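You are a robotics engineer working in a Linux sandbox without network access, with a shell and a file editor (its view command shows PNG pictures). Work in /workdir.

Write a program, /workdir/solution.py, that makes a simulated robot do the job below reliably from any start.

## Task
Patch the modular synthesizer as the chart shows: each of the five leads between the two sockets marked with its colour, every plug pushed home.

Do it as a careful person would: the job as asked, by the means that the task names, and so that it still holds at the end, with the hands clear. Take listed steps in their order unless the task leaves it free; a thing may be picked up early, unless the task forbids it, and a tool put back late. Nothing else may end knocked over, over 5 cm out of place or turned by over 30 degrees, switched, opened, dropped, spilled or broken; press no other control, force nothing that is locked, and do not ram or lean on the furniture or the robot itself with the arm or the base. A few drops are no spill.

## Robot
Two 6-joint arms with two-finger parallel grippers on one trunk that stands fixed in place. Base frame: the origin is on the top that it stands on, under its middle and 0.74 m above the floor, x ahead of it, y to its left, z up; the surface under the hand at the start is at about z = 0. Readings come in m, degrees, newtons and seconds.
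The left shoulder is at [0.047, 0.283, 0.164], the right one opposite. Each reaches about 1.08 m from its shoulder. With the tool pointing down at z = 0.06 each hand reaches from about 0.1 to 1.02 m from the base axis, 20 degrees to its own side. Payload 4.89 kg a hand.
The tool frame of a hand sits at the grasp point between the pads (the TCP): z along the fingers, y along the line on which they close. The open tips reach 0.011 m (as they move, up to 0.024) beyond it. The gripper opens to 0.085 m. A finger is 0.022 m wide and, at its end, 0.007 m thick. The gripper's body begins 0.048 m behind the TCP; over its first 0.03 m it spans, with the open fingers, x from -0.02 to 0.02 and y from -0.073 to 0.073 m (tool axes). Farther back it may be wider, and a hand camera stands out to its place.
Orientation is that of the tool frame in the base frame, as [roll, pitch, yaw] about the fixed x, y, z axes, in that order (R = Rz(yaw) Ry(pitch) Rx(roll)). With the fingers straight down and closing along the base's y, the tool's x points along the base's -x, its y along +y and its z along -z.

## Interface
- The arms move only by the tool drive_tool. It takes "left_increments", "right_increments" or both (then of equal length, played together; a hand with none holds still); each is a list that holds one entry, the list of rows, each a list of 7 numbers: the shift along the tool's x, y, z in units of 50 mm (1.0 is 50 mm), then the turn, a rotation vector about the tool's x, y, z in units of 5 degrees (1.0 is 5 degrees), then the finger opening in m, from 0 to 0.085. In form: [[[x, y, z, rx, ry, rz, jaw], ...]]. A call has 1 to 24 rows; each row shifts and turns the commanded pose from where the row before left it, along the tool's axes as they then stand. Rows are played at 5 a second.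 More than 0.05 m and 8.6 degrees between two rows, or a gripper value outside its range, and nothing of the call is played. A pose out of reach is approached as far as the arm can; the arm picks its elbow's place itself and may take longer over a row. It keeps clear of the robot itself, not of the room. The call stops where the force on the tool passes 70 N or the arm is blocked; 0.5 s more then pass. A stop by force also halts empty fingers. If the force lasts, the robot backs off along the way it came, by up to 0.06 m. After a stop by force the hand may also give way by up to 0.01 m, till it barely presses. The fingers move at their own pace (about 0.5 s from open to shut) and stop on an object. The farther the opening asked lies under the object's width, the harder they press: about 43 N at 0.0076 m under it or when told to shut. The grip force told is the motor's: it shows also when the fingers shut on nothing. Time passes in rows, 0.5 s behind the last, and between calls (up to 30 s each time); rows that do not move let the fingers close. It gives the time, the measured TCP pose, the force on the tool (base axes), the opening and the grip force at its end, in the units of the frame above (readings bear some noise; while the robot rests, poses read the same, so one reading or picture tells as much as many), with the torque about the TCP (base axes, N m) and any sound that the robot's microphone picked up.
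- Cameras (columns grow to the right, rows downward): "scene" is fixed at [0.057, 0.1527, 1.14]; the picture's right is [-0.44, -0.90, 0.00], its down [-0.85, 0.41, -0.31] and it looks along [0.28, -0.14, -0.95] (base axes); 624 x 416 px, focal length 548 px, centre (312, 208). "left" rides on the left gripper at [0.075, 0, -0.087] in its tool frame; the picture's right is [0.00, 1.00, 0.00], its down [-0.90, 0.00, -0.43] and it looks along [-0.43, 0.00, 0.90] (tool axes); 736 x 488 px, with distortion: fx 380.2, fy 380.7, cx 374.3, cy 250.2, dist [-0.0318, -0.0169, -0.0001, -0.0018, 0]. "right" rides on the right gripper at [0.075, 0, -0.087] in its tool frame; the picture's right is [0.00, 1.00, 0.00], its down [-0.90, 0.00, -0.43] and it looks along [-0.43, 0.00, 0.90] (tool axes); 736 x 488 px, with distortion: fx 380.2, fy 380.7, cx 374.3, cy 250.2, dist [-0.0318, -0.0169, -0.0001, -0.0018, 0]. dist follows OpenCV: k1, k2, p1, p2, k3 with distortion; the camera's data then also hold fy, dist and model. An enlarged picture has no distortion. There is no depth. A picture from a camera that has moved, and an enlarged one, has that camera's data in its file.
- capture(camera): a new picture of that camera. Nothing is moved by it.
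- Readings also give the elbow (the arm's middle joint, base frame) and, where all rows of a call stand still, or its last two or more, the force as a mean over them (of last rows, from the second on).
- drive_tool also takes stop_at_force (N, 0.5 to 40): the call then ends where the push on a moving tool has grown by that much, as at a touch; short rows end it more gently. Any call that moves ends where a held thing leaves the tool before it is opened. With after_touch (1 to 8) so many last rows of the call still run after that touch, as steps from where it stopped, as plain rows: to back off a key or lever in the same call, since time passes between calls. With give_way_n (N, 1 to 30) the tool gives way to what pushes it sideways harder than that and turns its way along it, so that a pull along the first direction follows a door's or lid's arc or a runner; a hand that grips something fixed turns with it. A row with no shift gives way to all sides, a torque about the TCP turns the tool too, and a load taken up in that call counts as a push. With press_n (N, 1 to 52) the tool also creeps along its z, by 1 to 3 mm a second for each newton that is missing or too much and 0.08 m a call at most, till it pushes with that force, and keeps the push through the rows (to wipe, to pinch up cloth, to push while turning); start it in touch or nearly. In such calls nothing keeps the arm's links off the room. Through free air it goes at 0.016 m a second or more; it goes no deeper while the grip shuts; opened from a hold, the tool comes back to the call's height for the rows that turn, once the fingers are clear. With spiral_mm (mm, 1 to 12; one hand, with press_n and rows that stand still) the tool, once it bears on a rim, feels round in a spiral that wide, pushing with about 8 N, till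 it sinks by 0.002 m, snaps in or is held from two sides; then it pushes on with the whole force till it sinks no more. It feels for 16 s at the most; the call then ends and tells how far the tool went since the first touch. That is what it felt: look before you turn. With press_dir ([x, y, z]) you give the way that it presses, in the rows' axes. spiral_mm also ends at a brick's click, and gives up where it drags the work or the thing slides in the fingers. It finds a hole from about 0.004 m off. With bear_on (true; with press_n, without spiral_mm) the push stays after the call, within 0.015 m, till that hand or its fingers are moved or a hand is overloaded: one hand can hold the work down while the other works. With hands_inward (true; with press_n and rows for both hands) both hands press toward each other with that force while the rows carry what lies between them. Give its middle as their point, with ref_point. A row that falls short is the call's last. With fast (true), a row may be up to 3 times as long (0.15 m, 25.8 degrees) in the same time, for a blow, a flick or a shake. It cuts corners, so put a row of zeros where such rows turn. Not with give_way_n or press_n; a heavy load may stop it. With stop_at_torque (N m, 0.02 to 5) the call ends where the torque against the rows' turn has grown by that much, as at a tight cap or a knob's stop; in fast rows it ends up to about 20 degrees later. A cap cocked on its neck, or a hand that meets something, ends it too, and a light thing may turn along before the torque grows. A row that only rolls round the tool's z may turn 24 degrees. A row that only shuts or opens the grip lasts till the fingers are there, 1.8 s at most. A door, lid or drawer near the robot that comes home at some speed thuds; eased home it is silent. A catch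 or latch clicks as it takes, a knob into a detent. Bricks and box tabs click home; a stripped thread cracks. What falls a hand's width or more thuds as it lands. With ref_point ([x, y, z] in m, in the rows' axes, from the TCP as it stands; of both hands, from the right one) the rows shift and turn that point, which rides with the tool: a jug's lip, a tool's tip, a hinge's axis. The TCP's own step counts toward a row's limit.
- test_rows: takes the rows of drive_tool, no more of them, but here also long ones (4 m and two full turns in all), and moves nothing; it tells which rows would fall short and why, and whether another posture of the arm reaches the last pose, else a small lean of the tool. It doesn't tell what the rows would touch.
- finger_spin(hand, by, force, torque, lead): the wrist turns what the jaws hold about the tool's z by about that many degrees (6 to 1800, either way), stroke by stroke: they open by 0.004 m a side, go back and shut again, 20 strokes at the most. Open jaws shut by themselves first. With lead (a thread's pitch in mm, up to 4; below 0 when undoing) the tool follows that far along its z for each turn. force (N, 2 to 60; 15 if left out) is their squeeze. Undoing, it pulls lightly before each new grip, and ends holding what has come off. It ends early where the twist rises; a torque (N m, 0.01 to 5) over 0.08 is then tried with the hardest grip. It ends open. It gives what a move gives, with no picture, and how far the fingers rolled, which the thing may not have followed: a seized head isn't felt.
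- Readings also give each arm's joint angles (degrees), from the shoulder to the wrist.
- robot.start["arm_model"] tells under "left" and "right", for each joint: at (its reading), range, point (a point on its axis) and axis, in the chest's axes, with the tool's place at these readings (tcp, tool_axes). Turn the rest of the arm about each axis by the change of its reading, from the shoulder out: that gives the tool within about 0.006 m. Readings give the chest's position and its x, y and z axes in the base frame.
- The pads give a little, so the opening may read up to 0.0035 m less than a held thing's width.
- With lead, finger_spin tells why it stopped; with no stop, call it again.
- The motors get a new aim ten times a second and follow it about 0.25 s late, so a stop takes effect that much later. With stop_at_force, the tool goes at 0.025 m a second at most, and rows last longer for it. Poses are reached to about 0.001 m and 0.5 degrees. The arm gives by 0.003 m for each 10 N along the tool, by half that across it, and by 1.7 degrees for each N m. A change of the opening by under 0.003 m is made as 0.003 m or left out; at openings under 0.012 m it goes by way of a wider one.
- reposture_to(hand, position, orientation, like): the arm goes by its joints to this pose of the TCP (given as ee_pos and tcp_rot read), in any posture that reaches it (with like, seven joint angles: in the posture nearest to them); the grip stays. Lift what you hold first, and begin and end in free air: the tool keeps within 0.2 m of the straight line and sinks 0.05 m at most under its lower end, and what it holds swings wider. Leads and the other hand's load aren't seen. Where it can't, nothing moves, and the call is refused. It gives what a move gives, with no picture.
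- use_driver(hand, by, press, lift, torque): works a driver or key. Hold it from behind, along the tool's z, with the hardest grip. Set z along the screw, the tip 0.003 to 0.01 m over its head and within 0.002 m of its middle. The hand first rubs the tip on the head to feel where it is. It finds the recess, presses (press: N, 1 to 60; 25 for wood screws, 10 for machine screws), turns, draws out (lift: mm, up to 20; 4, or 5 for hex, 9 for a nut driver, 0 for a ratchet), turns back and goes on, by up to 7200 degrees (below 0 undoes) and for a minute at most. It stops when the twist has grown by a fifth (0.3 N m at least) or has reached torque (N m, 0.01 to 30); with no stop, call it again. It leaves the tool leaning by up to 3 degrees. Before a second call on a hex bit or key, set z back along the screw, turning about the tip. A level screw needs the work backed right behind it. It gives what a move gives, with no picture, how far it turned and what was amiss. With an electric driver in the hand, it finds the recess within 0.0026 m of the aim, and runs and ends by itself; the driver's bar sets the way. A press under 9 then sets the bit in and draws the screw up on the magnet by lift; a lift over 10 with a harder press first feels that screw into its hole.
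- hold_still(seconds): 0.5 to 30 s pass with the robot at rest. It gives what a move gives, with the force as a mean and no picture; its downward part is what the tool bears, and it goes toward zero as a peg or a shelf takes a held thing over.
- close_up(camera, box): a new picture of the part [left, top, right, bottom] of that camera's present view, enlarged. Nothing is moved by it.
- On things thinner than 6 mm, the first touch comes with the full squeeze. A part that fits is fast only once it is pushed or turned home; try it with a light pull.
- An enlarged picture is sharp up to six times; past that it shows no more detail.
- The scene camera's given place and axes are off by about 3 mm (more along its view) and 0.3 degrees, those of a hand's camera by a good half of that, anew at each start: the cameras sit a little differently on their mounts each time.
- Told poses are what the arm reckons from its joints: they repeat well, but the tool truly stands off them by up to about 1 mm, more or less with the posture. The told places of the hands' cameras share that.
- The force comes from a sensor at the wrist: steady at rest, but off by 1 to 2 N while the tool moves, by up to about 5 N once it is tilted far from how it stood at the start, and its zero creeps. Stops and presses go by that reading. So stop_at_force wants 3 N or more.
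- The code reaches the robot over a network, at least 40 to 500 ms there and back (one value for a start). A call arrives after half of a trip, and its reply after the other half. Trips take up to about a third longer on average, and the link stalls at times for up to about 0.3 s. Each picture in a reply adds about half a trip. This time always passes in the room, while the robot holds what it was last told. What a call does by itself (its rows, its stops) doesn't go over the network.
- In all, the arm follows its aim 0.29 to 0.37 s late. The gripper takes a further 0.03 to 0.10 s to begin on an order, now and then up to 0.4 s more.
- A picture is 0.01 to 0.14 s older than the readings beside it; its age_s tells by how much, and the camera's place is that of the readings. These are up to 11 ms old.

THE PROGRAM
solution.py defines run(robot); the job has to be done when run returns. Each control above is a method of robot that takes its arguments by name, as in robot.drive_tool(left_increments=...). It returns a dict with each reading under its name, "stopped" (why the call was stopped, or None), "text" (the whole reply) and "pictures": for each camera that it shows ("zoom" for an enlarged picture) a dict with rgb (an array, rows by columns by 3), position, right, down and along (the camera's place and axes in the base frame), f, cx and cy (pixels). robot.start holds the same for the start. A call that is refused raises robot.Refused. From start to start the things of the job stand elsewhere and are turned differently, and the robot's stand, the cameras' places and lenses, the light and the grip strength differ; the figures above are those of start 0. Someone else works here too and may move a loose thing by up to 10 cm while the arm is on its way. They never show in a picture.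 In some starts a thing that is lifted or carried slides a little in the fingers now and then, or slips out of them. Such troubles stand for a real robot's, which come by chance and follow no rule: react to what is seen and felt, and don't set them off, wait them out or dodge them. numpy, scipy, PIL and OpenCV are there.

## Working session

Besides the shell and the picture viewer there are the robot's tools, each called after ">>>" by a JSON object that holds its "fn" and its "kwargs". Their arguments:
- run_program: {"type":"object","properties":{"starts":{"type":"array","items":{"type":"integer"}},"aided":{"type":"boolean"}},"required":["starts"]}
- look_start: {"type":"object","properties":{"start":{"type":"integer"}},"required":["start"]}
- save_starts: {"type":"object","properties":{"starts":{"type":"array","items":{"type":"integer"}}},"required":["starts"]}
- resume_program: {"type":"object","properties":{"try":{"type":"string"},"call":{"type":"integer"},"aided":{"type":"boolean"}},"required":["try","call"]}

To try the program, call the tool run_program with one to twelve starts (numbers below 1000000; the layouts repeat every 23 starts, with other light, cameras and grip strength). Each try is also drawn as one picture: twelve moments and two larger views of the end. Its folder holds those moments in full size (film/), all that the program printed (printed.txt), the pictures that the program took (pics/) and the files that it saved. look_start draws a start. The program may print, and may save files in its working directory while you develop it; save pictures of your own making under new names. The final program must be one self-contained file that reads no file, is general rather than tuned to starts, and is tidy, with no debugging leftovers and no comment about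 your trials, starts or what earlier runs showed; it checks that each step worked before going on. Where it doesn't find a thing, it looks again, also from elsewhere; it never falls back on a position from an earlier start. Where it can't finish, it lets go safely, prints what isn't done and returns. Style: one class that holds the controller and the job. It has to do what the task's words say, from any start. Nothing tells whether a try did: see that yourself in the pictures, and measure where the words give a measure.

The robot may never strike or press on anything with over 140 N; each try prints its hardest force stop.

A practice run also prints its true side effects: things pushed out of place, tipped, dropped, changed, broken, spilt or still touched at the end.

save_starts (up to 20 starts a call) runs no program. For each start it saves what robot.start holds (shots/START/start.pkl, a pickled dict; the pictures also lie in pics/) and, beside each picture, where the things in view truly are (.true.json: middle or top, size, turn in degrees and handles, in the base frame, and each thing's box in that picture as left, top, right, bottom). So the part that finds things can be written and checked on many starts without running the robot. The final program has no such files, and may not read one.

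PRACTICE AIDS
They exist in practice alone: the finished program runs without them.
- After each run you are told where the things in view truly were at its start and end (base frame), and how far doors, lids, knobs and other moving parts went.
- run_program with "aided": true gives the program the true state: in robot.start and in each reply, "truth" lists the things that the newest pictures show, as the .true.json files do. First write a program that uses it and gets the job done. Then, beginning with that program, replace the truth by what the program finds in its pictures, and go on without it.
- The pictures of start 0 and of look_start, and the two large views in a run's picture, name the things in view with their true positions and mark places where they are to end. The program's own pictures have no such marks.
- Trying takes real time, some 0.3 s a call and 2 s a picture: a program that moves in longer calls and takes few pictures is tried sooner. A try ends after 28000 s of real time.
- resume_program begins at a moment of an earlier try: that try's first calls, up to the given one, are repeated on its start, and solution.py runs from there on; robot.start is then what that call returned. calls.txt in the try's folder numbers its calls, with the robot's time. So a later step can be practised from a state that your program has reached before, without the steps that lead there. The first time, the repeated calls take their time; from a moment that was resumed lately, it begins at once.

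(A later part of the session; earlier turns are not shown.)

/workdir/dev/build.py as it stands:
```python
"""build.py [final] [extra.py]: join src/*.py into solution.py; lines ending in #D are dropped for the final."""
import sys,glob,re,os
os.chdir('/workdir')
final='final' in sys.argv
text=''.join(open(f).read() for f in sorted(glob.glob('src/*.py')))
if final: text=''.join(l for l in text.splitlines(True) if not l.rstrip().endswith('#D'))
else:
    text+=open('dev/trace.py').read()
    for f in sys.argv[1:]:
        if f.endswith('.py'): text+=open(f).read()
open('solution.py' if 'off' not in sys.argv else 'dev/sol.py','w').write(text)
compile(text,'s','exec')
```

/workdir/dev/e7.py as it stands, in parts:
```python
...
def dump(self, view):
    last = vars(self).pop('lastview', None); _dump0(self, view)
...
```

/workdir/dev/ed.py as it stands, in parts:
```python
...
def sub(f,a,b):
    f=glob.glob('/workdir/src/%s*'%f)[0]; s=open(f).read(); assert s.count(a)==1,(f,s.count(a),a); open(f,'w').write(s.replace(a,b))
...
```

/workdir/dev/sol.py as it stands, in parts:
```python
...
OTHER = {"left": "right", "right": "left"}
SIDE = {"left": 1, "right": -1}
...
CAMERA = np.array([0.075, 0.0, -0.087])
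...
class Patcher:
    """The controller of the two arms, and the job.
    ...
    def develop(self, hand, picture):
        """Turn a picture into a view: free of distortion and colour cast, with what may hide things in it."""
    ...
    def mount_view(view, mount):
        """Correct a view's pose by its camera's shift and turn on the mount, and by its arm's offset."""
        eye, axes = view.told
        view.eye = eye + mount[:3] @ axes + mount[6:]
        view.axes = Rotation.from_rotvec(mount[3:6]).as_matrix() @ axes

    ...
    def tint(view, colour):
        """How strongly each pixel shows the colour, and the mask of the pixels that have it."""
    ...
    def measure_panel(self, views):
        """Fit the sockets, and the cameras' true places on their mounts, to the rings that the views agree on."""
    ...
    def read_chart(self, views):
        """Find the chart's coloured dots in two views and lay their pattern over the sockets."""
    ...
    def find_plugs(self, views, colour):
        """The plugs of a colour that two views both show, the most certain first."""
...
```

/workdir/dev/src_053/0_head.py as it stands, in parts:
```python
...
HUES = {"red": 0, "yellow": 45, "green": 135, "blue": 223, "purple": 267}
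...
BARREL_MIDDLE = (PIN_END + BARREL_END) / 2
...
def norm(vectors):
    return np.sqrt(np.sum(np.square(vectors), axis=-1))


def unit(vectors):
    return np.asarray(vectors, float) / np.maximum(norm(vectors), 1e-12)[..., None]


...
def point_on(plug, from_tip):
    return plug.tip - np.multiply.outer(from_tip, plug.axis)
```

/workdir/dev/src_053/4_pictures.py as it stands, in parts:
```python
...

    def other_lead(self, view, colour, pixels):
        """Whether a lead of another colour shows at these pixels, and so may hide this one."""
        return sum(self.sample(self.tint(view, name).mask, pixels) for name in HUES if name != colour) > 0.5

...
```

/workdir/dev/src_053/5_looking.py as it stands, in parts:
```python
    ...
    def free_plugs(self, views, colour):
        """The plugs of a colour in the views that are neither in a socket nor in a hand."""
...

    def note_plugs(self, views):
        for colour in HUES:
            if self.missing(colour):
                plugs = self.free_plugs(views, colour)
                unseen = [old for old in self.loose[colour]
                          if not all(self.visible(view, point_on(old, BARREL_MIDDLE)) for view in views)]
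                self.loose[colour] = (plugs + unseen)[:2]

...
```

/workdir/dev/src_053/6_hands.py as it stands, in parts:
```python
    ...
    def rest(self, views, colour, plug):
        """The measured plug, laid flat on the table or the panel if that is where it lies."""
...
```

View /workdir/pics/m.png

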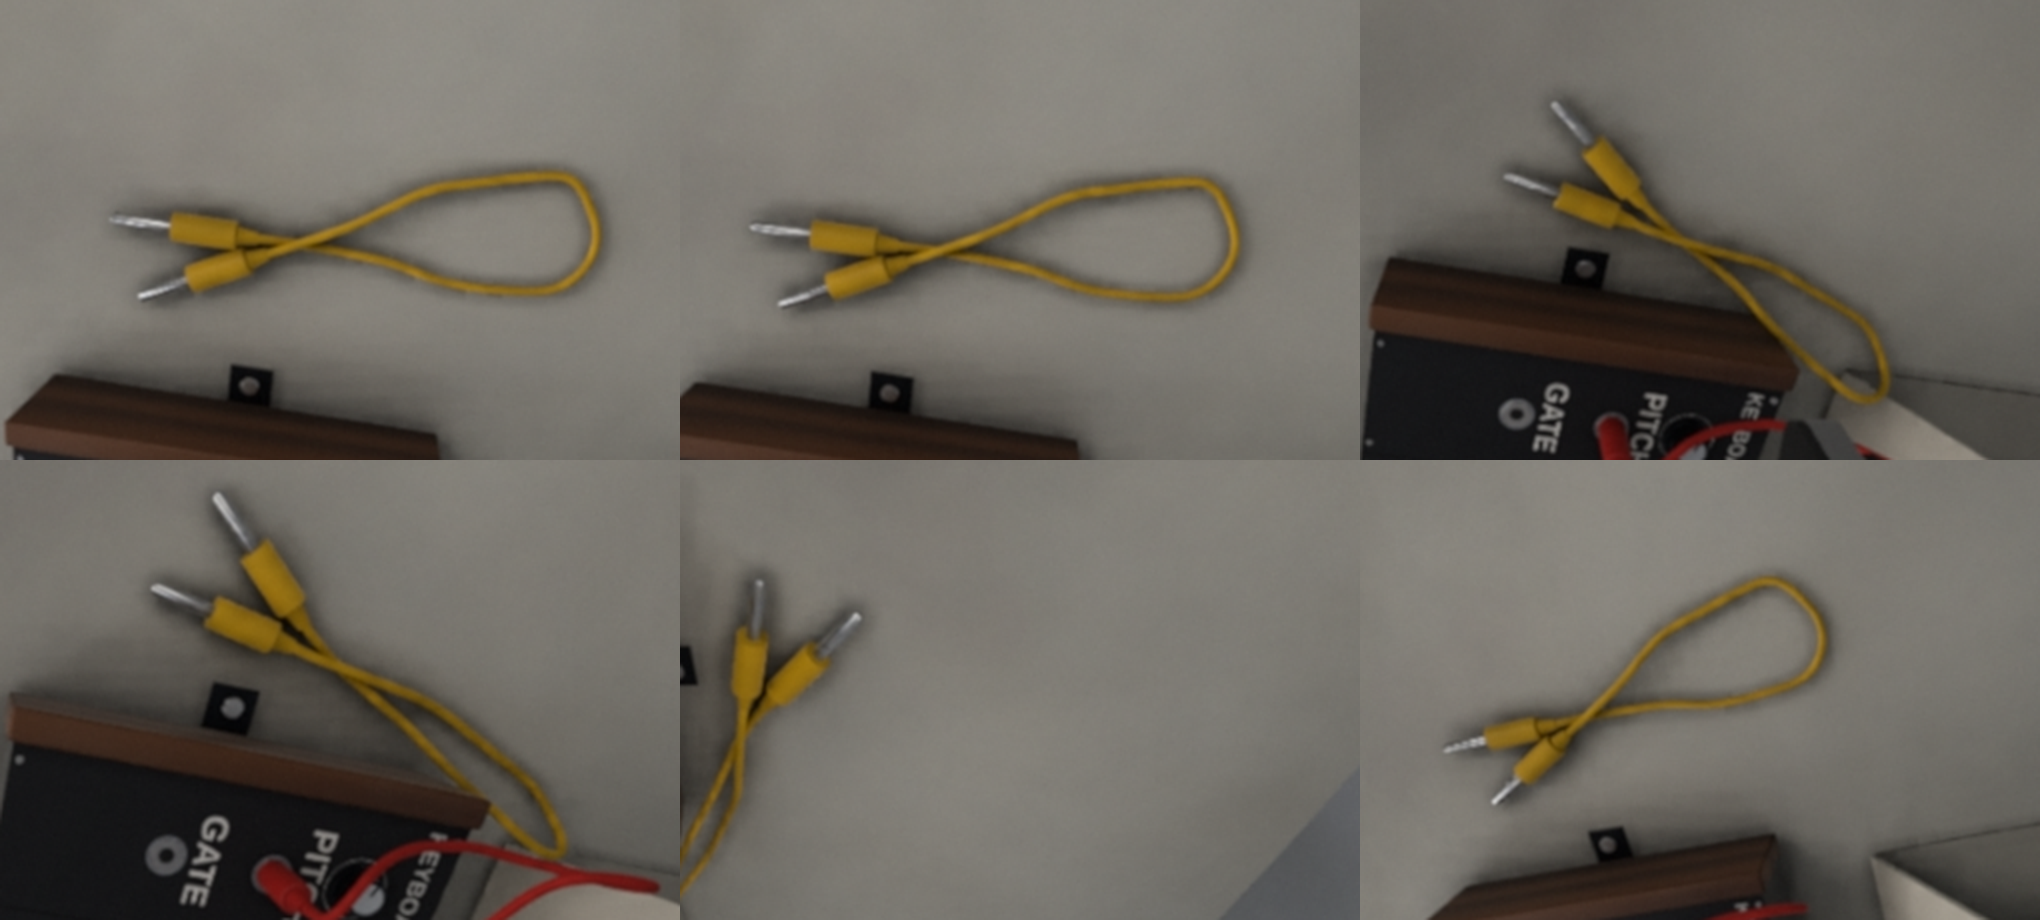

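```bash
cd /workdir; python3 dev/build.py off; cat > dev/rawviews.py <<'E'
"""Views out of the pictures that a run of the final program left."""
import json,glob,pickle,re
from sol import *
from PIL import Image
def load(run,start=0):
    st={k:v for k,v in pickle.load(open(f'/workdir/shots/{start}/start.pkl','rb')).items() if k!='pictures'}
    p=Patcher(Record(start=st))
    files=sorted([f for f in glob.glob(f'/workdir/runs/{run}/pics/*.png') if not f.split('/')[-1].startswith('000')],key=lambda f:int(f.split('/')[-1].split('_')[0]))
    names={int(f.split('/')[-1].split('_')[0]):f for f in files}
    def view(n):
        f=names[n]; hand=f.split('_')[-1][:-4]
        pic=json.load(open(f[:-4]+'.json')); pic['rgb']=np.array(Image.open(f).convert('RGB'))
        cam=np.array([pic[k] for k in ('right','down','along')])
        tool=Rotation.from_matrix(cam.T@np.array([[0,1,0],[-0.9,0,-0.43],[-0.43,0,0.9]])).as_matrix()
        p.reply=dict(p.reply); p.reply[hand+'_ee_pos']=np.array(pic['position'])-tool@CAMERA
        p.reply[hand+'_tcp_rot']=Rotation.from_matrix(tool).as_euler('xyz',degrees=True)
        p.reply[OTHER[hand]+'_ee_pos']=np.array([0.36,0.54*SIDE[OTHER[hand]],0.36])
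        return p.develop(hand,pic)
    ns=sorted(names)
    v=[view(n) for n in ns[:10]]
    assert p.measure_panel(v[:4]+v[5:9])
    ch=[v[4],v[9]]
    for x in ch: p.mount_view(x,p.mount[x.hand])
    assert p.read_chart(ch)
    return p,view,ns
E
cat > /tmp/y.py <<'E'
from rawviews import *
np.set_printoptions(precision=3,suppress=True)
p,view,ns=load('054_start153')
print(p.mount,p.white)
p.log=lambda *a: print('   ',*[np.round(x,3) if not isinstance(x,str) else x for x in a])
ims=[]
for a,b in ((493,495),(564,566),(600,602),(632,634),(683,685),(726,728),(772,774),(819,821),(866,868),(913,915),(963,965),(997,999)):
    vs=[view(a),view(b)]
    print(a,b)
    r=p.find_plugs(vs,'yellow'); print('  =>',[(x.tip,x.axis) for x in r])
    if a in(632,726,866):
        t=p.tint(vs[1],'yellow'); ys,xs=np.nonzero(t.mask[:300]); x0,y0=xs.min()-15,int(np.median(ys))-45
        c=lambda im:cv2.resize(im[y0:y0+90,x0:x0+110],None,fx=5,fy=5,interpolation=cv2.INTER_NEAREST)
        ims.append(np.vstack([c(t.mask*255),c(t.strength/t.strength.max()*255)]))
cv2.imwrite('/workdir/pics/m.png',np.hstack(ims))
E
dev/py /tmp/y.py; grep -n "def find_plugs" -A48 src/*.py | grep "#D"
```

```text
{'left': array([-0.001, -0.001,  0.   , -0.001, -0.   , -0.003, -0.   , -0.001,  0.   ]), 'right': array([ 0.   , -0.001, -0.002, -0.002, -0.003, -0.001,  0.   ,  0.001, -0.   ])} {'left': array([0.967, 0.942, 0.89 ], dtype=float32), 'right': array([0.821, 0.814, 0.779], dtype=float32)}
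493 495
      cand yellow [439.429 217.085  22.587] [0.495 0.13  0.859] 0.838 -0.072 0.667 17 [0.917 0.067]
      cand yellow [436.172 211.186   2.224] [ 0.847 -0.412 -0.337] 1.051 0.151 0.593 13 [-0.37  -0.036]
  => []
564 566
      cand yellow [443.314 209.568   3.381] [ 0.797 -0.39  -0.461] 0.8 -0.111 0.556 14 [0.843 0.193]
      cand yellow [436.062 212.228   5.279] [ 0.836 -0.403 -0.373] 1.068 0.139 0.652 14 [-0.345 -0.042]
  => [(array([ 0.473,  0.194, -0.011]), array([ 0.836, -0.403, -0.373]))]
600 602
      cand yellow [366.669 253.275   4.008] [-0.723  0.671 -0.164] 1.217 0.517 0.815 21 [0.149 0.379]
      cand yellow [359.292 232.101   2.503] [-0.984  0.17   0.053] 1.217 0.517 0.778 20 [0.203 0.287]
      cand yellow [439.236 213.629   8.64 ] [ 0.935 -0.304  0.184] 1.191 0.283 0.667 17 [-0.33   0.099]
      cand yellow [436.564 214.922   5.353] [ 0.848 -0.317  0.425] 1.169 0.257 0.519 13 [-0.595 -0.142]
      cand yellow [432.33  214.889  11.752] [ 0.89  -0.325  0.321] 1.189 0.28 0.63 16 [-0.93   0.221]
      cand yellow [435.994 214.74    6.501] [ 0.607 -0.31   0.732] 1.135 0.27 0.593 15 [-0.603  0.036]
      cand yellow [366.804 253.273   3.758] [-0.721  0.672 -0.171] 1.217 0.517 0.815 21 [0.173 0.39 ]
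  => [(array([ 0.335,  0.283, -0.003]), array([-0.723,  0.671, -0.164])), (array([0.316, 0.24 , 0.005]), array([-0.984,  0.17 ,  0.053])), (array([0.48 , 0.2  , 0.017]), array([ 0.935, -0.304,  0.184]))]
632 634
      cand yellow [397.871 285.474  24.798] [0.031 0.205 0.978] 0.754 0.256 0.478 10 [0.345 0.189]
  => []
683 685
      cand yellow [406.83  286.791  17.705] [0.659 0.298 0.69 ] 0.795 -0.111 0.565 12 [ 0.521 -0.006]
  => []
726 728
      cand yellow [397.748 281.977   8.286] [-0.121  0.21   0.97 ] 0.769 0.781 0.739 16 [-0.232 -0.478]
  => []
772 774
      cand yellow [410.371 289.18   16.415] [0.808 0.446 0.385] 0.641 0.108 0.435 9 [0.558 0.136]
  => []
819 821
      cand yellow [398.725 281.199   2.893] [ 0.206 -0.194 -0.959] 0.884 0.654 0.304 6 [-0.242  0.057]
  => []
866 868
      cand yellow [408.376 285.726  20.098] [0.542 0.174 0.822] 0.636 0.023 0.609 13 [1.358 0.115]
  => []
913 915
      cand yellow [403.26  281.228   1.969] [ 0.449 -0.15  -0.881] 0.979 0.03 0.565 12 [0.365 0.199]
  => []
963 965
      cand yellow [407.096 286.697  16.292] [0.67  0.305 0.677] 0.74 -0.118 0.478 10 [0.604 0.068]
  => []
997 999
      cand yellow [415.371 273.883 -11.281] [ 0.469 -0.441 -0.765] 0.919 0.109 0.609 13 [1.085 0.161]
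      cand yellow [558.152  98.279  61.215] [-0.237  0.939  0.248] 0.942 0.93 1.0 6 [-0.406  0.173]
      cand yellow [557.084 100.211  62.411] [ 0.235 -0.944 -0.232] 0.926 0.978 1.0 6 [-0.388  0.249]
  => []
src/4_pictures.py-404-                self.log("  cand", colour, middle * 1000, plug.axis, score, reverse, plug.match, plug.support, plug.inset)  #D[ WARN:0@7.070] global loadsave.cpp:1063 imwrite_ Unsupported depth image for selected encoder is fallbacked to CV_8U.
```

View /workdir/pics/m.png

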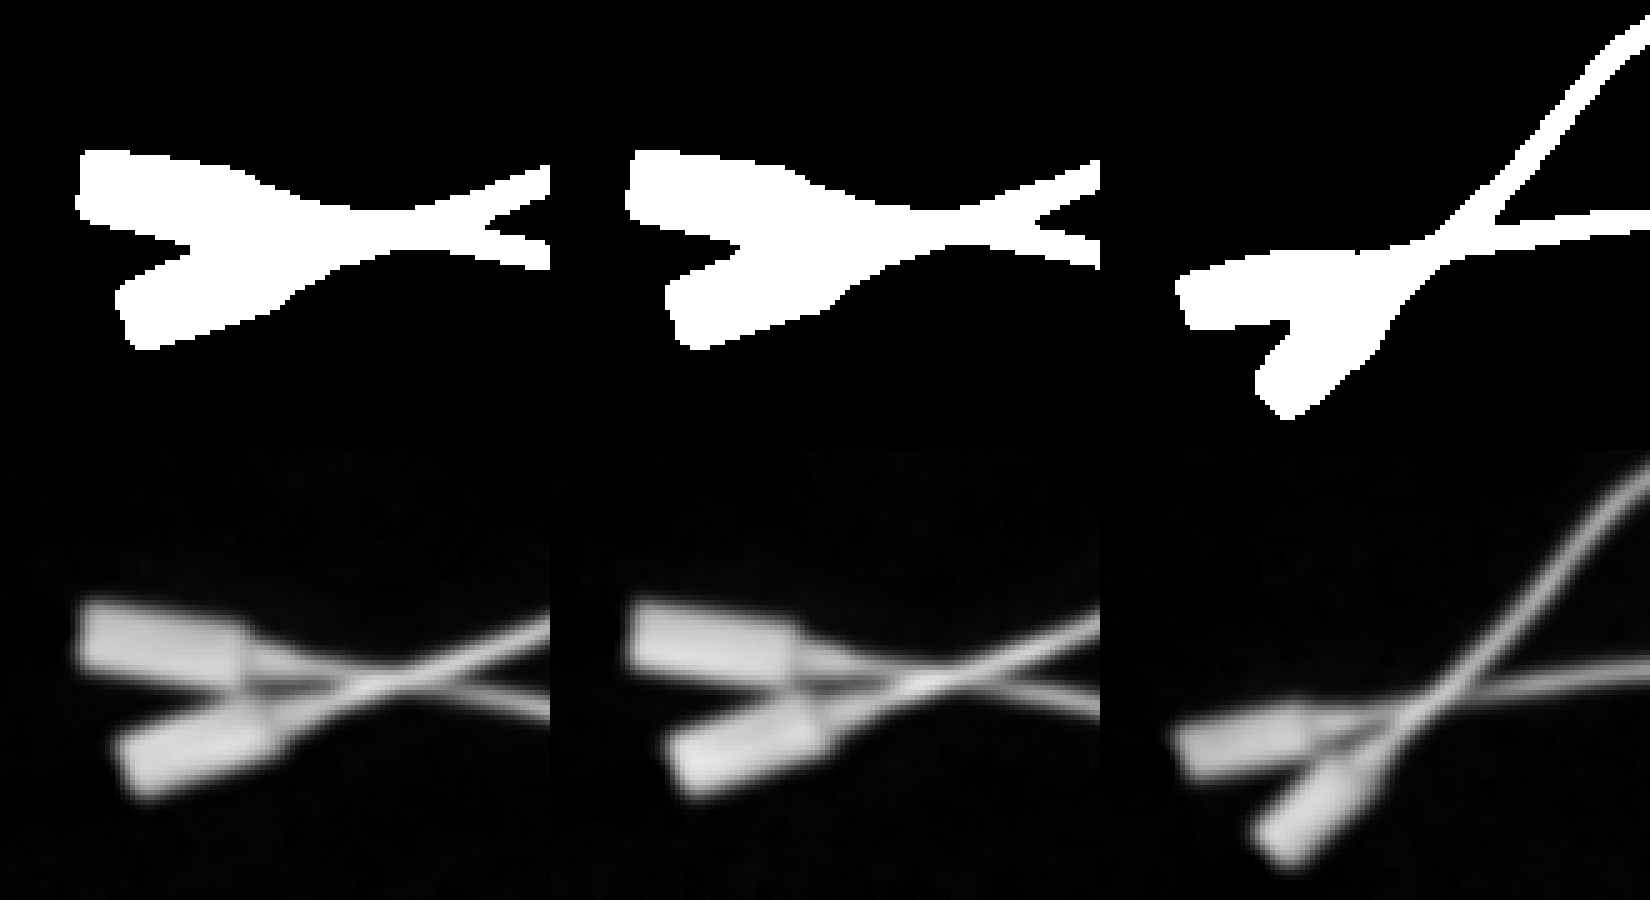

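```bash
cd /workdir; nproc; cat > /tmp/y2.py <<'E'
from rawviews import *
import sys
np.set_printoptions(precision=3,suppress=True)
p,view,ns=load('054_start153')
def mk(frac,k):
    def tint(view, colour):
        if colour not in view.tints:
            red, green, blue = cv2.split(view.rgb)
            a, b, hue = red - (green + blue) / 2, (green - blue) * 0.866, np.radians(HUES[colour])
            along, across = a * np.cos(hue) + b * np.sin(hue), b * np.cos(hue) - a * np.sin(hue)
            strength = np.maximum(along - 1.5 * np.abs(across), 0).astype(np.float32)
            mask = (strength > 0.3 * np.maximum(np.maximum(red, green), blue) + 4)&(strength>frac*cv2.dilate(strength,np.ones((k,k))))
            view.tints[colour] = Record(strength=strength, mask=mask.astype(np.float32))
        return view.tints[colour]
    return tint
p.log=lambda *a:None
pairs=((493,495),(564,566),(600,602),(632,634),(683,685),(726,728),(772,774),(819,821),(866,868),(913,915),(963,965),(997,999))
V={n:view(n) for pr in pairs for n in pr}
ims=[]
for frac,k in ((0,3),(0.5,5),(0.5,7),(0.6,5),(0.6,7),(0.7,5)):
    p.tint=mk(frac,k); out=[]
    for a,b in pairs:
        vs=[V[a],V[b]]
        for v in vs: v.tints={}
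        r=p.find_plugs(vs,'yellow'); out.append([tuple(int(c) for c in np.round(point_on(x,BARREL_MIDDLE)*1000)) for x in r])
    print(frac,k,out)
    col=[]
    for n in (634,868):
        t=p.tint(V[n],'yellow'); ys,xs=np.nonzero(t.mask[:300]); x0,y0=xs.min()-10,int(np.median(ys))-35
        col.append(cv2.resize((t.mask*255).astype(np.uint8)[y0:y0+80,x0:x0+80],None,fx=4,fy=4,interpolation=cv2.INTER_NEAREST))
    ims.append(np.vstack(col))
cv2.imwrite('/workdir/pics/m.png',np.hstack(ims))
E
dev/py /tmp/y2.py
```

```text
2
0 3 [[], [(436, 212, 5)], [(367, 253, 4), (359, 232, 3), (439, 214, 9)], [], [], [], [], [], [], [], [], []]
0.5 5 [[(357, 232, 7), (366, 253, 5)], [(366, 253, 7), (357, 233, 11)], [(367, 253, 4), (359, 232, 5), (437, 214, 7)], [], [], [], [], [], [], [], [], []]
0.5 7 [[(366, 253, 7), (357, 232, 7)], [(366, 253, 7), (357, 232, 8)], [(359, 232, 4), (366, 253, 5)], [], [], [], [], [], [], [], [], []]
0.6 5 [[(357, 233, 9), (366, 253, 7)], [(357, 233, 11), (366, 253, 6)], [(359, 232, 4), (366, 253, 5)], [(353, 275, 10)], [], [], [(335, 277, 7), (344, 259, 9)], [(335, 277, 7), (344, 259, 8)], [], [], [(334, 277, 5), (343, 258, 6)], []]
0.6 7 [[(366, 253, 5), (357, 233, 9)], [(366, 253, 6), (357, 233, 11)], [(367, 253, 4), (359, 232, 4)], [(335, 277, 9), (344, 259, 10)], [(335, 277, 8), (344, 259, 8)], [(335, 277, 9), (344, 259, 11)], [(335, 277, 6), (344, 259, 9)], [(336, 277, 8), (344, 259, 10)], [], [(344, 258, 7), (335, 276, 5)], [(334, 277, 6), (343, 258, 6)], []]
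0.7 5 [[(357, 233, 9), (366, 253, 7)], [(357, 232, 8), (366, 253, 7)], [(358, 232, 5), (367, 253, 4)], [(335, 277, 9), (344, 259, 12)], [(334, 277, 7), (344, 259, 10)], [(335, 277, 8), (344, 259, 11)], [(334, 277, 6), (344, 259, 9)], [(335, 277, 7), (344, 259, 11)], [(336, 278, 12), (344, 258, 7)], [(335, 278, 13), (344, 258, 7)], [(335, 277, 7), (343, 258, 6)], []]
```

View /workdir/pics/m.png

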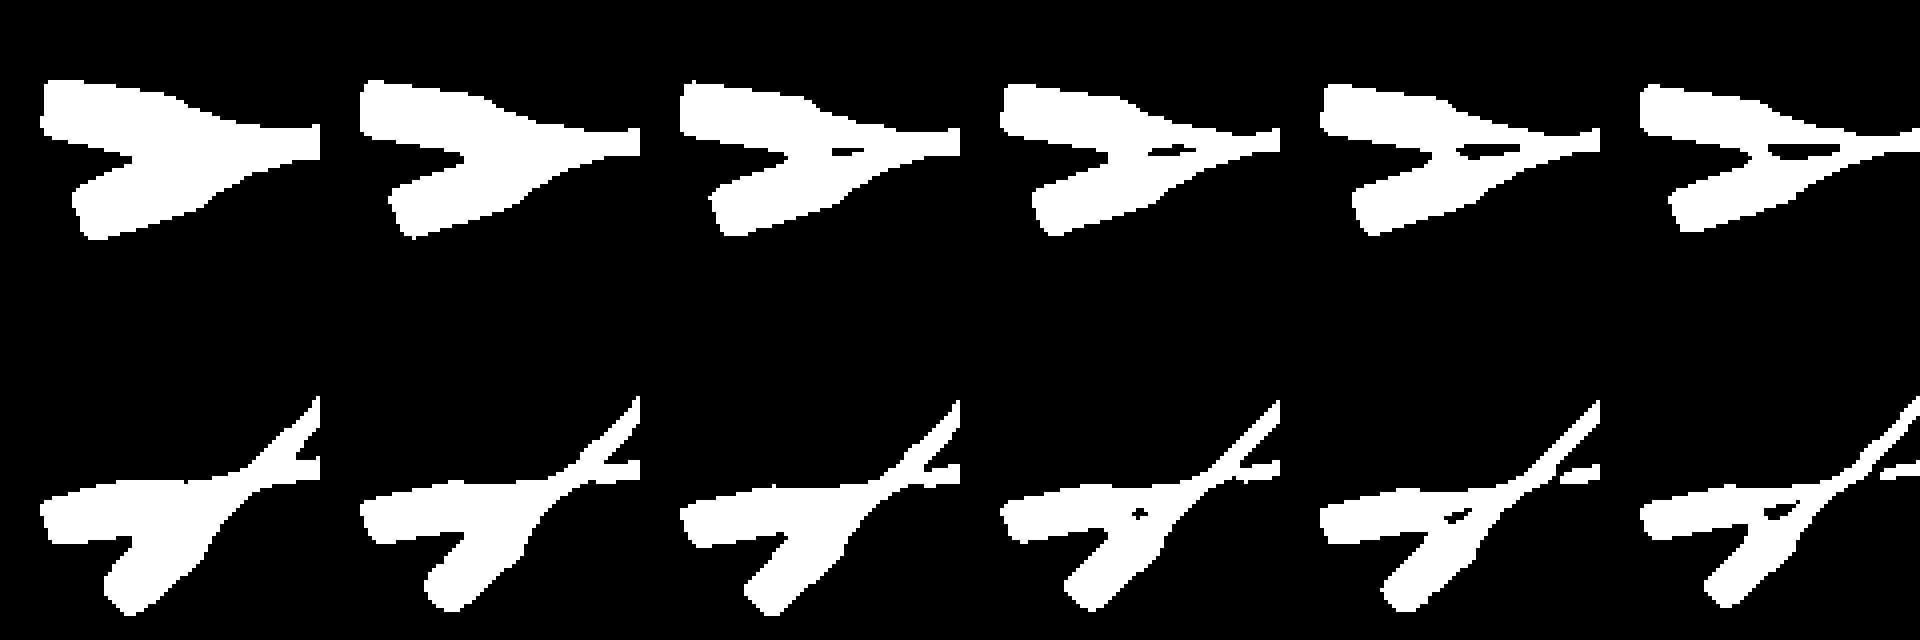

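```bash
cd /workdir; cat > dev/masktest.py <<'E'
from rawviews import *
import sys,collections
cv2.setNumThreads(1)
def mk(frac,k):
    def tint(view, colour):
        if colour not in view.tints:
            red, green, blue = cv2.split(view.rgb)
            a, b, hue = red - (green + blue) / 2, (green - blue) * 0.866, np.radians(HUES[colour])
            along, across = a * np.cos(hue) + b * np.sin(hue), b * np.cos(hue) - a * np.sin(hue)
            strength = np.maximum(along - 1.5 * np.abs(across), 0).astype(np.float32)
            mask = (strength > 0.3 * np.maximum(np.maximum(red, green), blue) + 4)&(strength>frac*cv2.dilate(strength,np.ones((k,k))))
            view.tints[colour] = Record(strength=strength, mask=mask.astype(np.float32))
        return view.tints[colour]
    return tint
for s in map(int,sys.argv[1:]):
    p,view,ns=load(f'054_start{s}'); p.log=lambda *a:None
    res=[]; rest=ns[10:]; i=0
    while i<len(rest)-1:
        a,b=rest[i:i+2]; i+=1
        if b-a>3: continue
        vs=[view(a),view(b)]
        if vs[0].hand!=vs[1].hand or np.abs(vs[0].axes-vs[1].axes).max()>0.03 or not 0.05<norm(vs[0].eye-vs[1].eye)<0.2 or abs(unit(vs[0].eye-vs[1].eye)@vs[0].axes[0])<0.98: continue
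        i+=1
        row={}
        for key in ((0,3),(0.7,5),(0.62,7)):
            p.tint=mk(*key)
            for v in vs: v.tints={}
            row[key]={c:[(point_on(x,BARREL_MIDDLE),x.axis) for x in p.find_plugs(vs,c)] for c in HUES}
        res.append((a,b,vs[0].eye,row))
    pickle.dump((p.sockets,p.patch,res),open(f'/tmp/mt{s}.pkl','wb'))
E
export OMP_NUM_THREADS=1 OPENBLAS_NUM_THREADS=1; time ( dev/py dev/masktest.py 149 150 151 152 154 155 156 & dev/py dev/masktest.py 153 157 158 159 160; wait )
```

```text
Still running in the background as job /tmp/bash_jobs.1000/1de48adb16bb (pid 14756).
```

```bash
cd /workdir; cat /tmp/bash_jobs.1000/1de48adb16bb/stderr | tail -5; cat > /tmp/mt.py <<'E'
import pickle,glob,numpy as np,collections
K0=(0,3)
for K in ((0.7,5),(0.62,7)):
    st=collections.Counter(); lines=[]; d=[]
    for f in sorted(glob.glob('/tmp/mt1*.pkl')):
        so,patch,res=pickle.load(open(f,'rb'))
        insock=lambda m:np.linalg.norm(so[:,:2]-m[:2],axis=1).min()<0.01 and m[2]>0.05
        for a,b,eye,row in res:
            for c in row[K0]:
                o,n=row[K0][c],row[K][c]
                same=lambda x,y:np.linalg.norm(x[0]-y[0])<0.012 and x[1]@y[1]>0.7
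                for x in o:
                    m=[y for y in n if same(x,y)]
                    t='S' if insock(x[0]) else 'L'
                    if m: st['same'+t]+=1; d.append(np.linalg.norm(x[0]-m[0][0]))
                    else:
                        st['lost'+t]+=1
                        if t=='L': lines.append(f'lost {f[7:10]} {a} {c} {(x[0]*1000).round()} {x[1].round(1)} d={np.linalg.norm(x[0]-eye):.2f} n={len(n)}')
                for y in n:
                    if not any(same(x,y) for x in o):
                        t='S' if insock(y[0]) else 'L'; st['gain'+t]+=1
                        if t=='L' and not (f[7:10]=='153' and c=='yellow'): lines.append(f'gain {f[7:10]} {a} {c} {(y[0]*1000).round()} {y[1].round(1)} d={np.linalg.norm(y[0]-eye):.2f} o={len(o)}')
    print(K,dict(st),np.percentile(d,[50,90,99]).round(4))
    if K==(0.62,7): print('\n'.join(lines[:90]))
E
python3 /tmp/mt.py
```

```text
real	11m47.489s
user	20m12.742s
sys	0m5.368s
(0.7, 5) {'sameL': 885, 'gainL': 69, 'gainS': 110, 'lostS': 74, 'lostL': 43, 'sameS': 166} [0.0002 0.0019 0.0051]
(0.62, 7) {'sameL': 892, 'gainS': 113, 'sameS': 181, 'lostS': 59, 'gainL': 58, 'lostL': 36} [0.0001 0.0017 0.0048]
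gain 149 541 blue [ 268. -274.    7.] [ 0.3  1.  -0. ] d=0.49 o=1
lost 150 337 blue [ 104. -127.    9.] [0.6 0.7 0.3] d=0.59 n=2
gain 150 337 blue [ 111. -123.   20.] [-0.4  0.1 -0.9] d=0.58 o=2
gain 150 389 purple [474. 196.  29.] [ 0.7  0.1 -0.7] d=0.43 o=0
lost 150 625 red [340. 125.  99.] [-0.5 -0.9 -0.1] d=0.36 n=0
lost 151 219 green [421. 267.  14.] [-0.9 -0.1 -0.5] d=0.46 n=2
gain 151 219 green [416. 268.   3.] [-0.4 -0.3  0.9] d=0.47 o=2
lost 151 482 yellow [366. 209.  11.] [-0.9  0.3 -0.4] d=0.45 n=2
gain 151 482 yellow [367. 209.   7.] [-0.8  0.1  0.6] d=0.45 o=2
lost 151 525 red [482. 122.  59.] [ 0.8  0.2 -0.6] d=0.58 n=0
lost 152 328 yellow [376. 287.   4.] [ 0.3 -1.   0.1] d=0.34 n=1
gain 152 344 red [179. 230.   9.] [-1.   0.  -0.2] d=0.47 o=1
lost 153 65 red [248. 118.  11.] [-0.1 -0.9 -0.3] d=0.47 n=1
gain 153 424 blue [ 287. -229.   22.] [-1.   0.2 -0.2] d=0.50 o=0
lost 153 500 blue [ 281. -228.   22.] [-0.8  0.  -0.6] d=0.43 n=0
lost 153 564 yellow [436. 212.   5.] [ 0.8 -0.4 -0.4] d=0.43 n=2
lost 153 591 yellow [365. 251.  10.] [-0.5  0.8 -0.3] d=0.66 n=0
lost 153 600 yellow [439. 214.   9.] [ 0.9 -0.3  0.2] d=0.49 n=2
lost 153 612 yellow [548. 100.  63.] [ 0.8  0.5 -0.4] d=0.49 n=2
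lost 153 617 yellow [435. 215.  11.] [ 0.9 -0.3  0.1] d=0.44 n=2
lost 153 683 red [468. 160.  76.] [-0.7 -0.4 -0.6] d=0.36 n=1
gain 153 683 red [473. 167.  87.] [-0.7  0.3  0.6] d=0.35 o=1
gain 153 691 blue [ 296. -233.   33.] [-1.   0.2 -0.2] d=0.48 o=0
lost 153 698 green [295.  -9.  89.] [0.8 0.6 0.3] d=0.32 n=1
lost 153 772 red [474. 152.  63.] [-0.6 -0.5 -0.6] d=0.38 n=1
lost 153 873 blue [ 282. -226.   14.] [-1.   0.   0.1] d=0.51 n=0
lost 153 922 blue [ 283. -226.   12.] [-0.9 -0.2  0.5] d=0.42 n=0
gain 153 970 blue [ 286. -227.   19.] [-1.   0.1 -0.1] d=0.49 o=0
lost 153 1036 yellow [338. 281.   3.] [-0.6  0.7 -0.4] d=0.70 n=0
lost 153 1067 blue [ 297. -226.   29.] [0.8 0.2 0.6] d=0.36 n=1
lost 153 1105 red [557.  94.  76.] [ 0.7 -0.6 -0.3] d=0.48 n=3
gain 153 1105 red [540.  97.  84.] [-0.8 -0.5  0.3] d=0.47 o=3
lost 154 31 purple [ 357. -334.    5.] [-0.1 -0.6 -0.8] d=0.42 n=2
lost 154 64 blue [ 254. -328.    8.] [ 0.2 -0.5  0.8] d=0.49 n=1
lost 154 528 yellow [369. 301.   4.] [-0.4 -0.9  0. ] d=0.38 n=1
gain 154 595 yellow [374. 248.  23.] [-0.3  0.8 -0.6] d=0.45 o=1
lost 156 594 yellow [364. 225.  25.] [-0.8  0.6  0.2] d=0.44 n=2
gain 156 594 yellow [365. 226.  22.] [-0.6  0.6 -0.6] d=0.44 o=2
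lost 157 31 red [253. 289.   5.] [-0.   1.  -0.2] d=0.80 n=0
gain 157 198 red [255. 275.   7.] [ 0.1 -1.   0. ] d=0.41 o=0
lost 158 356 green [239.  -5.  92.] [0.3 0.8 0.4] d=0.44 n=1
gain 158 356 purple [287. -75.  92.] [0.1 1.  0.2] d=0.48 o=1
lost 158 419 yellow [273. 288.   7.] [-0.4 -0.9 -0. ] d=0.39 n=0
lost 159 49 green [414. 249.   6.] [-0.1 -0.9  0.3] d=0.40 n=1
gain 159 49 green [420. 256.   0.] [ 0.7  0.1 -0.7] d=0.41 o=1
lost 159 69 red [129. 155.  10.] [-0.6 -0.6 -0.5] d=0.45 n=1
lost 159 69 blue [ 348. -335.    5.] [-0.1  0.9  0.3] d=0.73 n=1
gain 159 69 purple [ 442. -292.    1.] [0.1 0.9 0.3] d=0.72 o=1
lost 159 125 green [422. 246.  17.] [-0.1 -0.8 -0.6] d=0.31 n=2
gain 159 125 green [416. 244.   6.] [ 0.2 -1.   0. ] d=0.32 o=2
lost 159 279 blue [ 324. -314.   11.] [-1.  0. -0.] d=0.37 n=0
lost 159 395 purple [ 427. -210.   95.] [ 0.9  0.3 -0.3] d=0.39 n=3
gain 159 395 purple [ 416. -195.   77.] [-0.9 -0.3  0.4] d=0.41 o=3
lost 159 495 purple [ 429. -192.   74.] [ 0.5 -0.5  0.7] d=0.30 n=0
gain 159 510 blue [ 398. -320.  255.] [-0.  -0.7 -0.7] d=0.22 o=0
lost 160 341 green [461. 203.  59.] [-0.6  0.7  0.4] d=0.40 n=0
```

```bash
cd /workdir; grep -n "def note_plugs" -A10 src/5_looking.py; cat > /tmp/e.py <<'E'
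from ed import *
sub('4','''    def other_lead(self, view, colour, pixels):
''','''    def sharpened(self, view, colour):
        """The view with a colour's mask cut back to its ridges, which parts plugs and cables that lie side by side."""
        tint = self.tint(view, colour)
        ridges = tint.strength > 0.7 * cv2.dilate(tint.strength, np.ones((5, 5)))
        tints = view.tints | {colour: Record(strength=tint.strength, mask=tint.mask * ridges)}
        return Record(**vars(view) | {"tints": tints})

    def other_lead(self, view, colour, pixels):
''')
sub('5','''    def note_plugs(self, views):
''','''    def note_plugs(self, views):
        """Note where the loose plugs lie; each time that a lead has failed, it is looked for in the other way."""
''')
sub('5','''                plugs = self.free_plugs(views, colour)
''','''                shown = [self.sharpened(view, colour) if self.failures[colour] % 2 else view for view in views]
                plugs = self.free_plugs(shown, colour)
''')
E
dev/py /tmp/e.py; python3 dev/build.py off; cat > /tmp/y3.py <<'E'
from rawviews import *
p,view,ns=load('054_start153'); p.log=lambda *a:None
for c in HUES:
    if c!='yellow':
        for i in p.patch[c]: p.filled[i]=c
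for f in (0,1):
    p.failures['yellow']=f; out=[]
    for a,b in ((493,495),(564,566),(632,634),(683,685),(726,728),(772,774),(819,821),(866,868),(913,915),(963,965)):
        p.loose['yellow']=[]; p.note_plugs([view(a),view(b)])
        out.append([tuple(int(c) for c in np.round(x.tip*1000)) for x in p.loose['yellow']])
    print(f,out)
E
dev/py /tmp/y3.py; awk 'length>120' src/*.py | grep -v "#D" | wc -l; python3 dev/build.py dev/e6.py
```

```text
53:    def note_plugs(self, views):
54-        for colour in HUES:
55-            if self.missing(colour):
56-                plugs = self.free_plugs(views, colour)
57-                unseen = [old for old in self.loose[colour]
58-                          if not all(self.visible(view, point_on(old, BARREL_MIDDLE)) for view in views)]
59-                self.loose[colour] = (plugs + unseen)[:2]
60-
61-    def survey(self):
62-        """Measure the panel with both cameras, read the chart and note where the leads lie."""
63-        down = frame(-UP, -AHEAD)
0 [[], [(483, 195, 7)], [], [], [], [], [], [], [], []]
1 [[(314, 241, 7), (331, 281, 7)], [(314, 241, 7), (331, 281, 7)], [(291, 275, 7), (304, 238, 7)], [(291, 276, 7), (304, 238, 7)], [(291, 275, 7), (304, 238, 7)], [(291, 275, 7), (305, 238, 7)], [(291, 276, 7), (305, 238, 7)], [(291, 275, 7), (305, 238, 7)], [(296, 272, -6), (304, 238, 7)], [(291, 275, 7), (305, 238, 7)]]
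0
```

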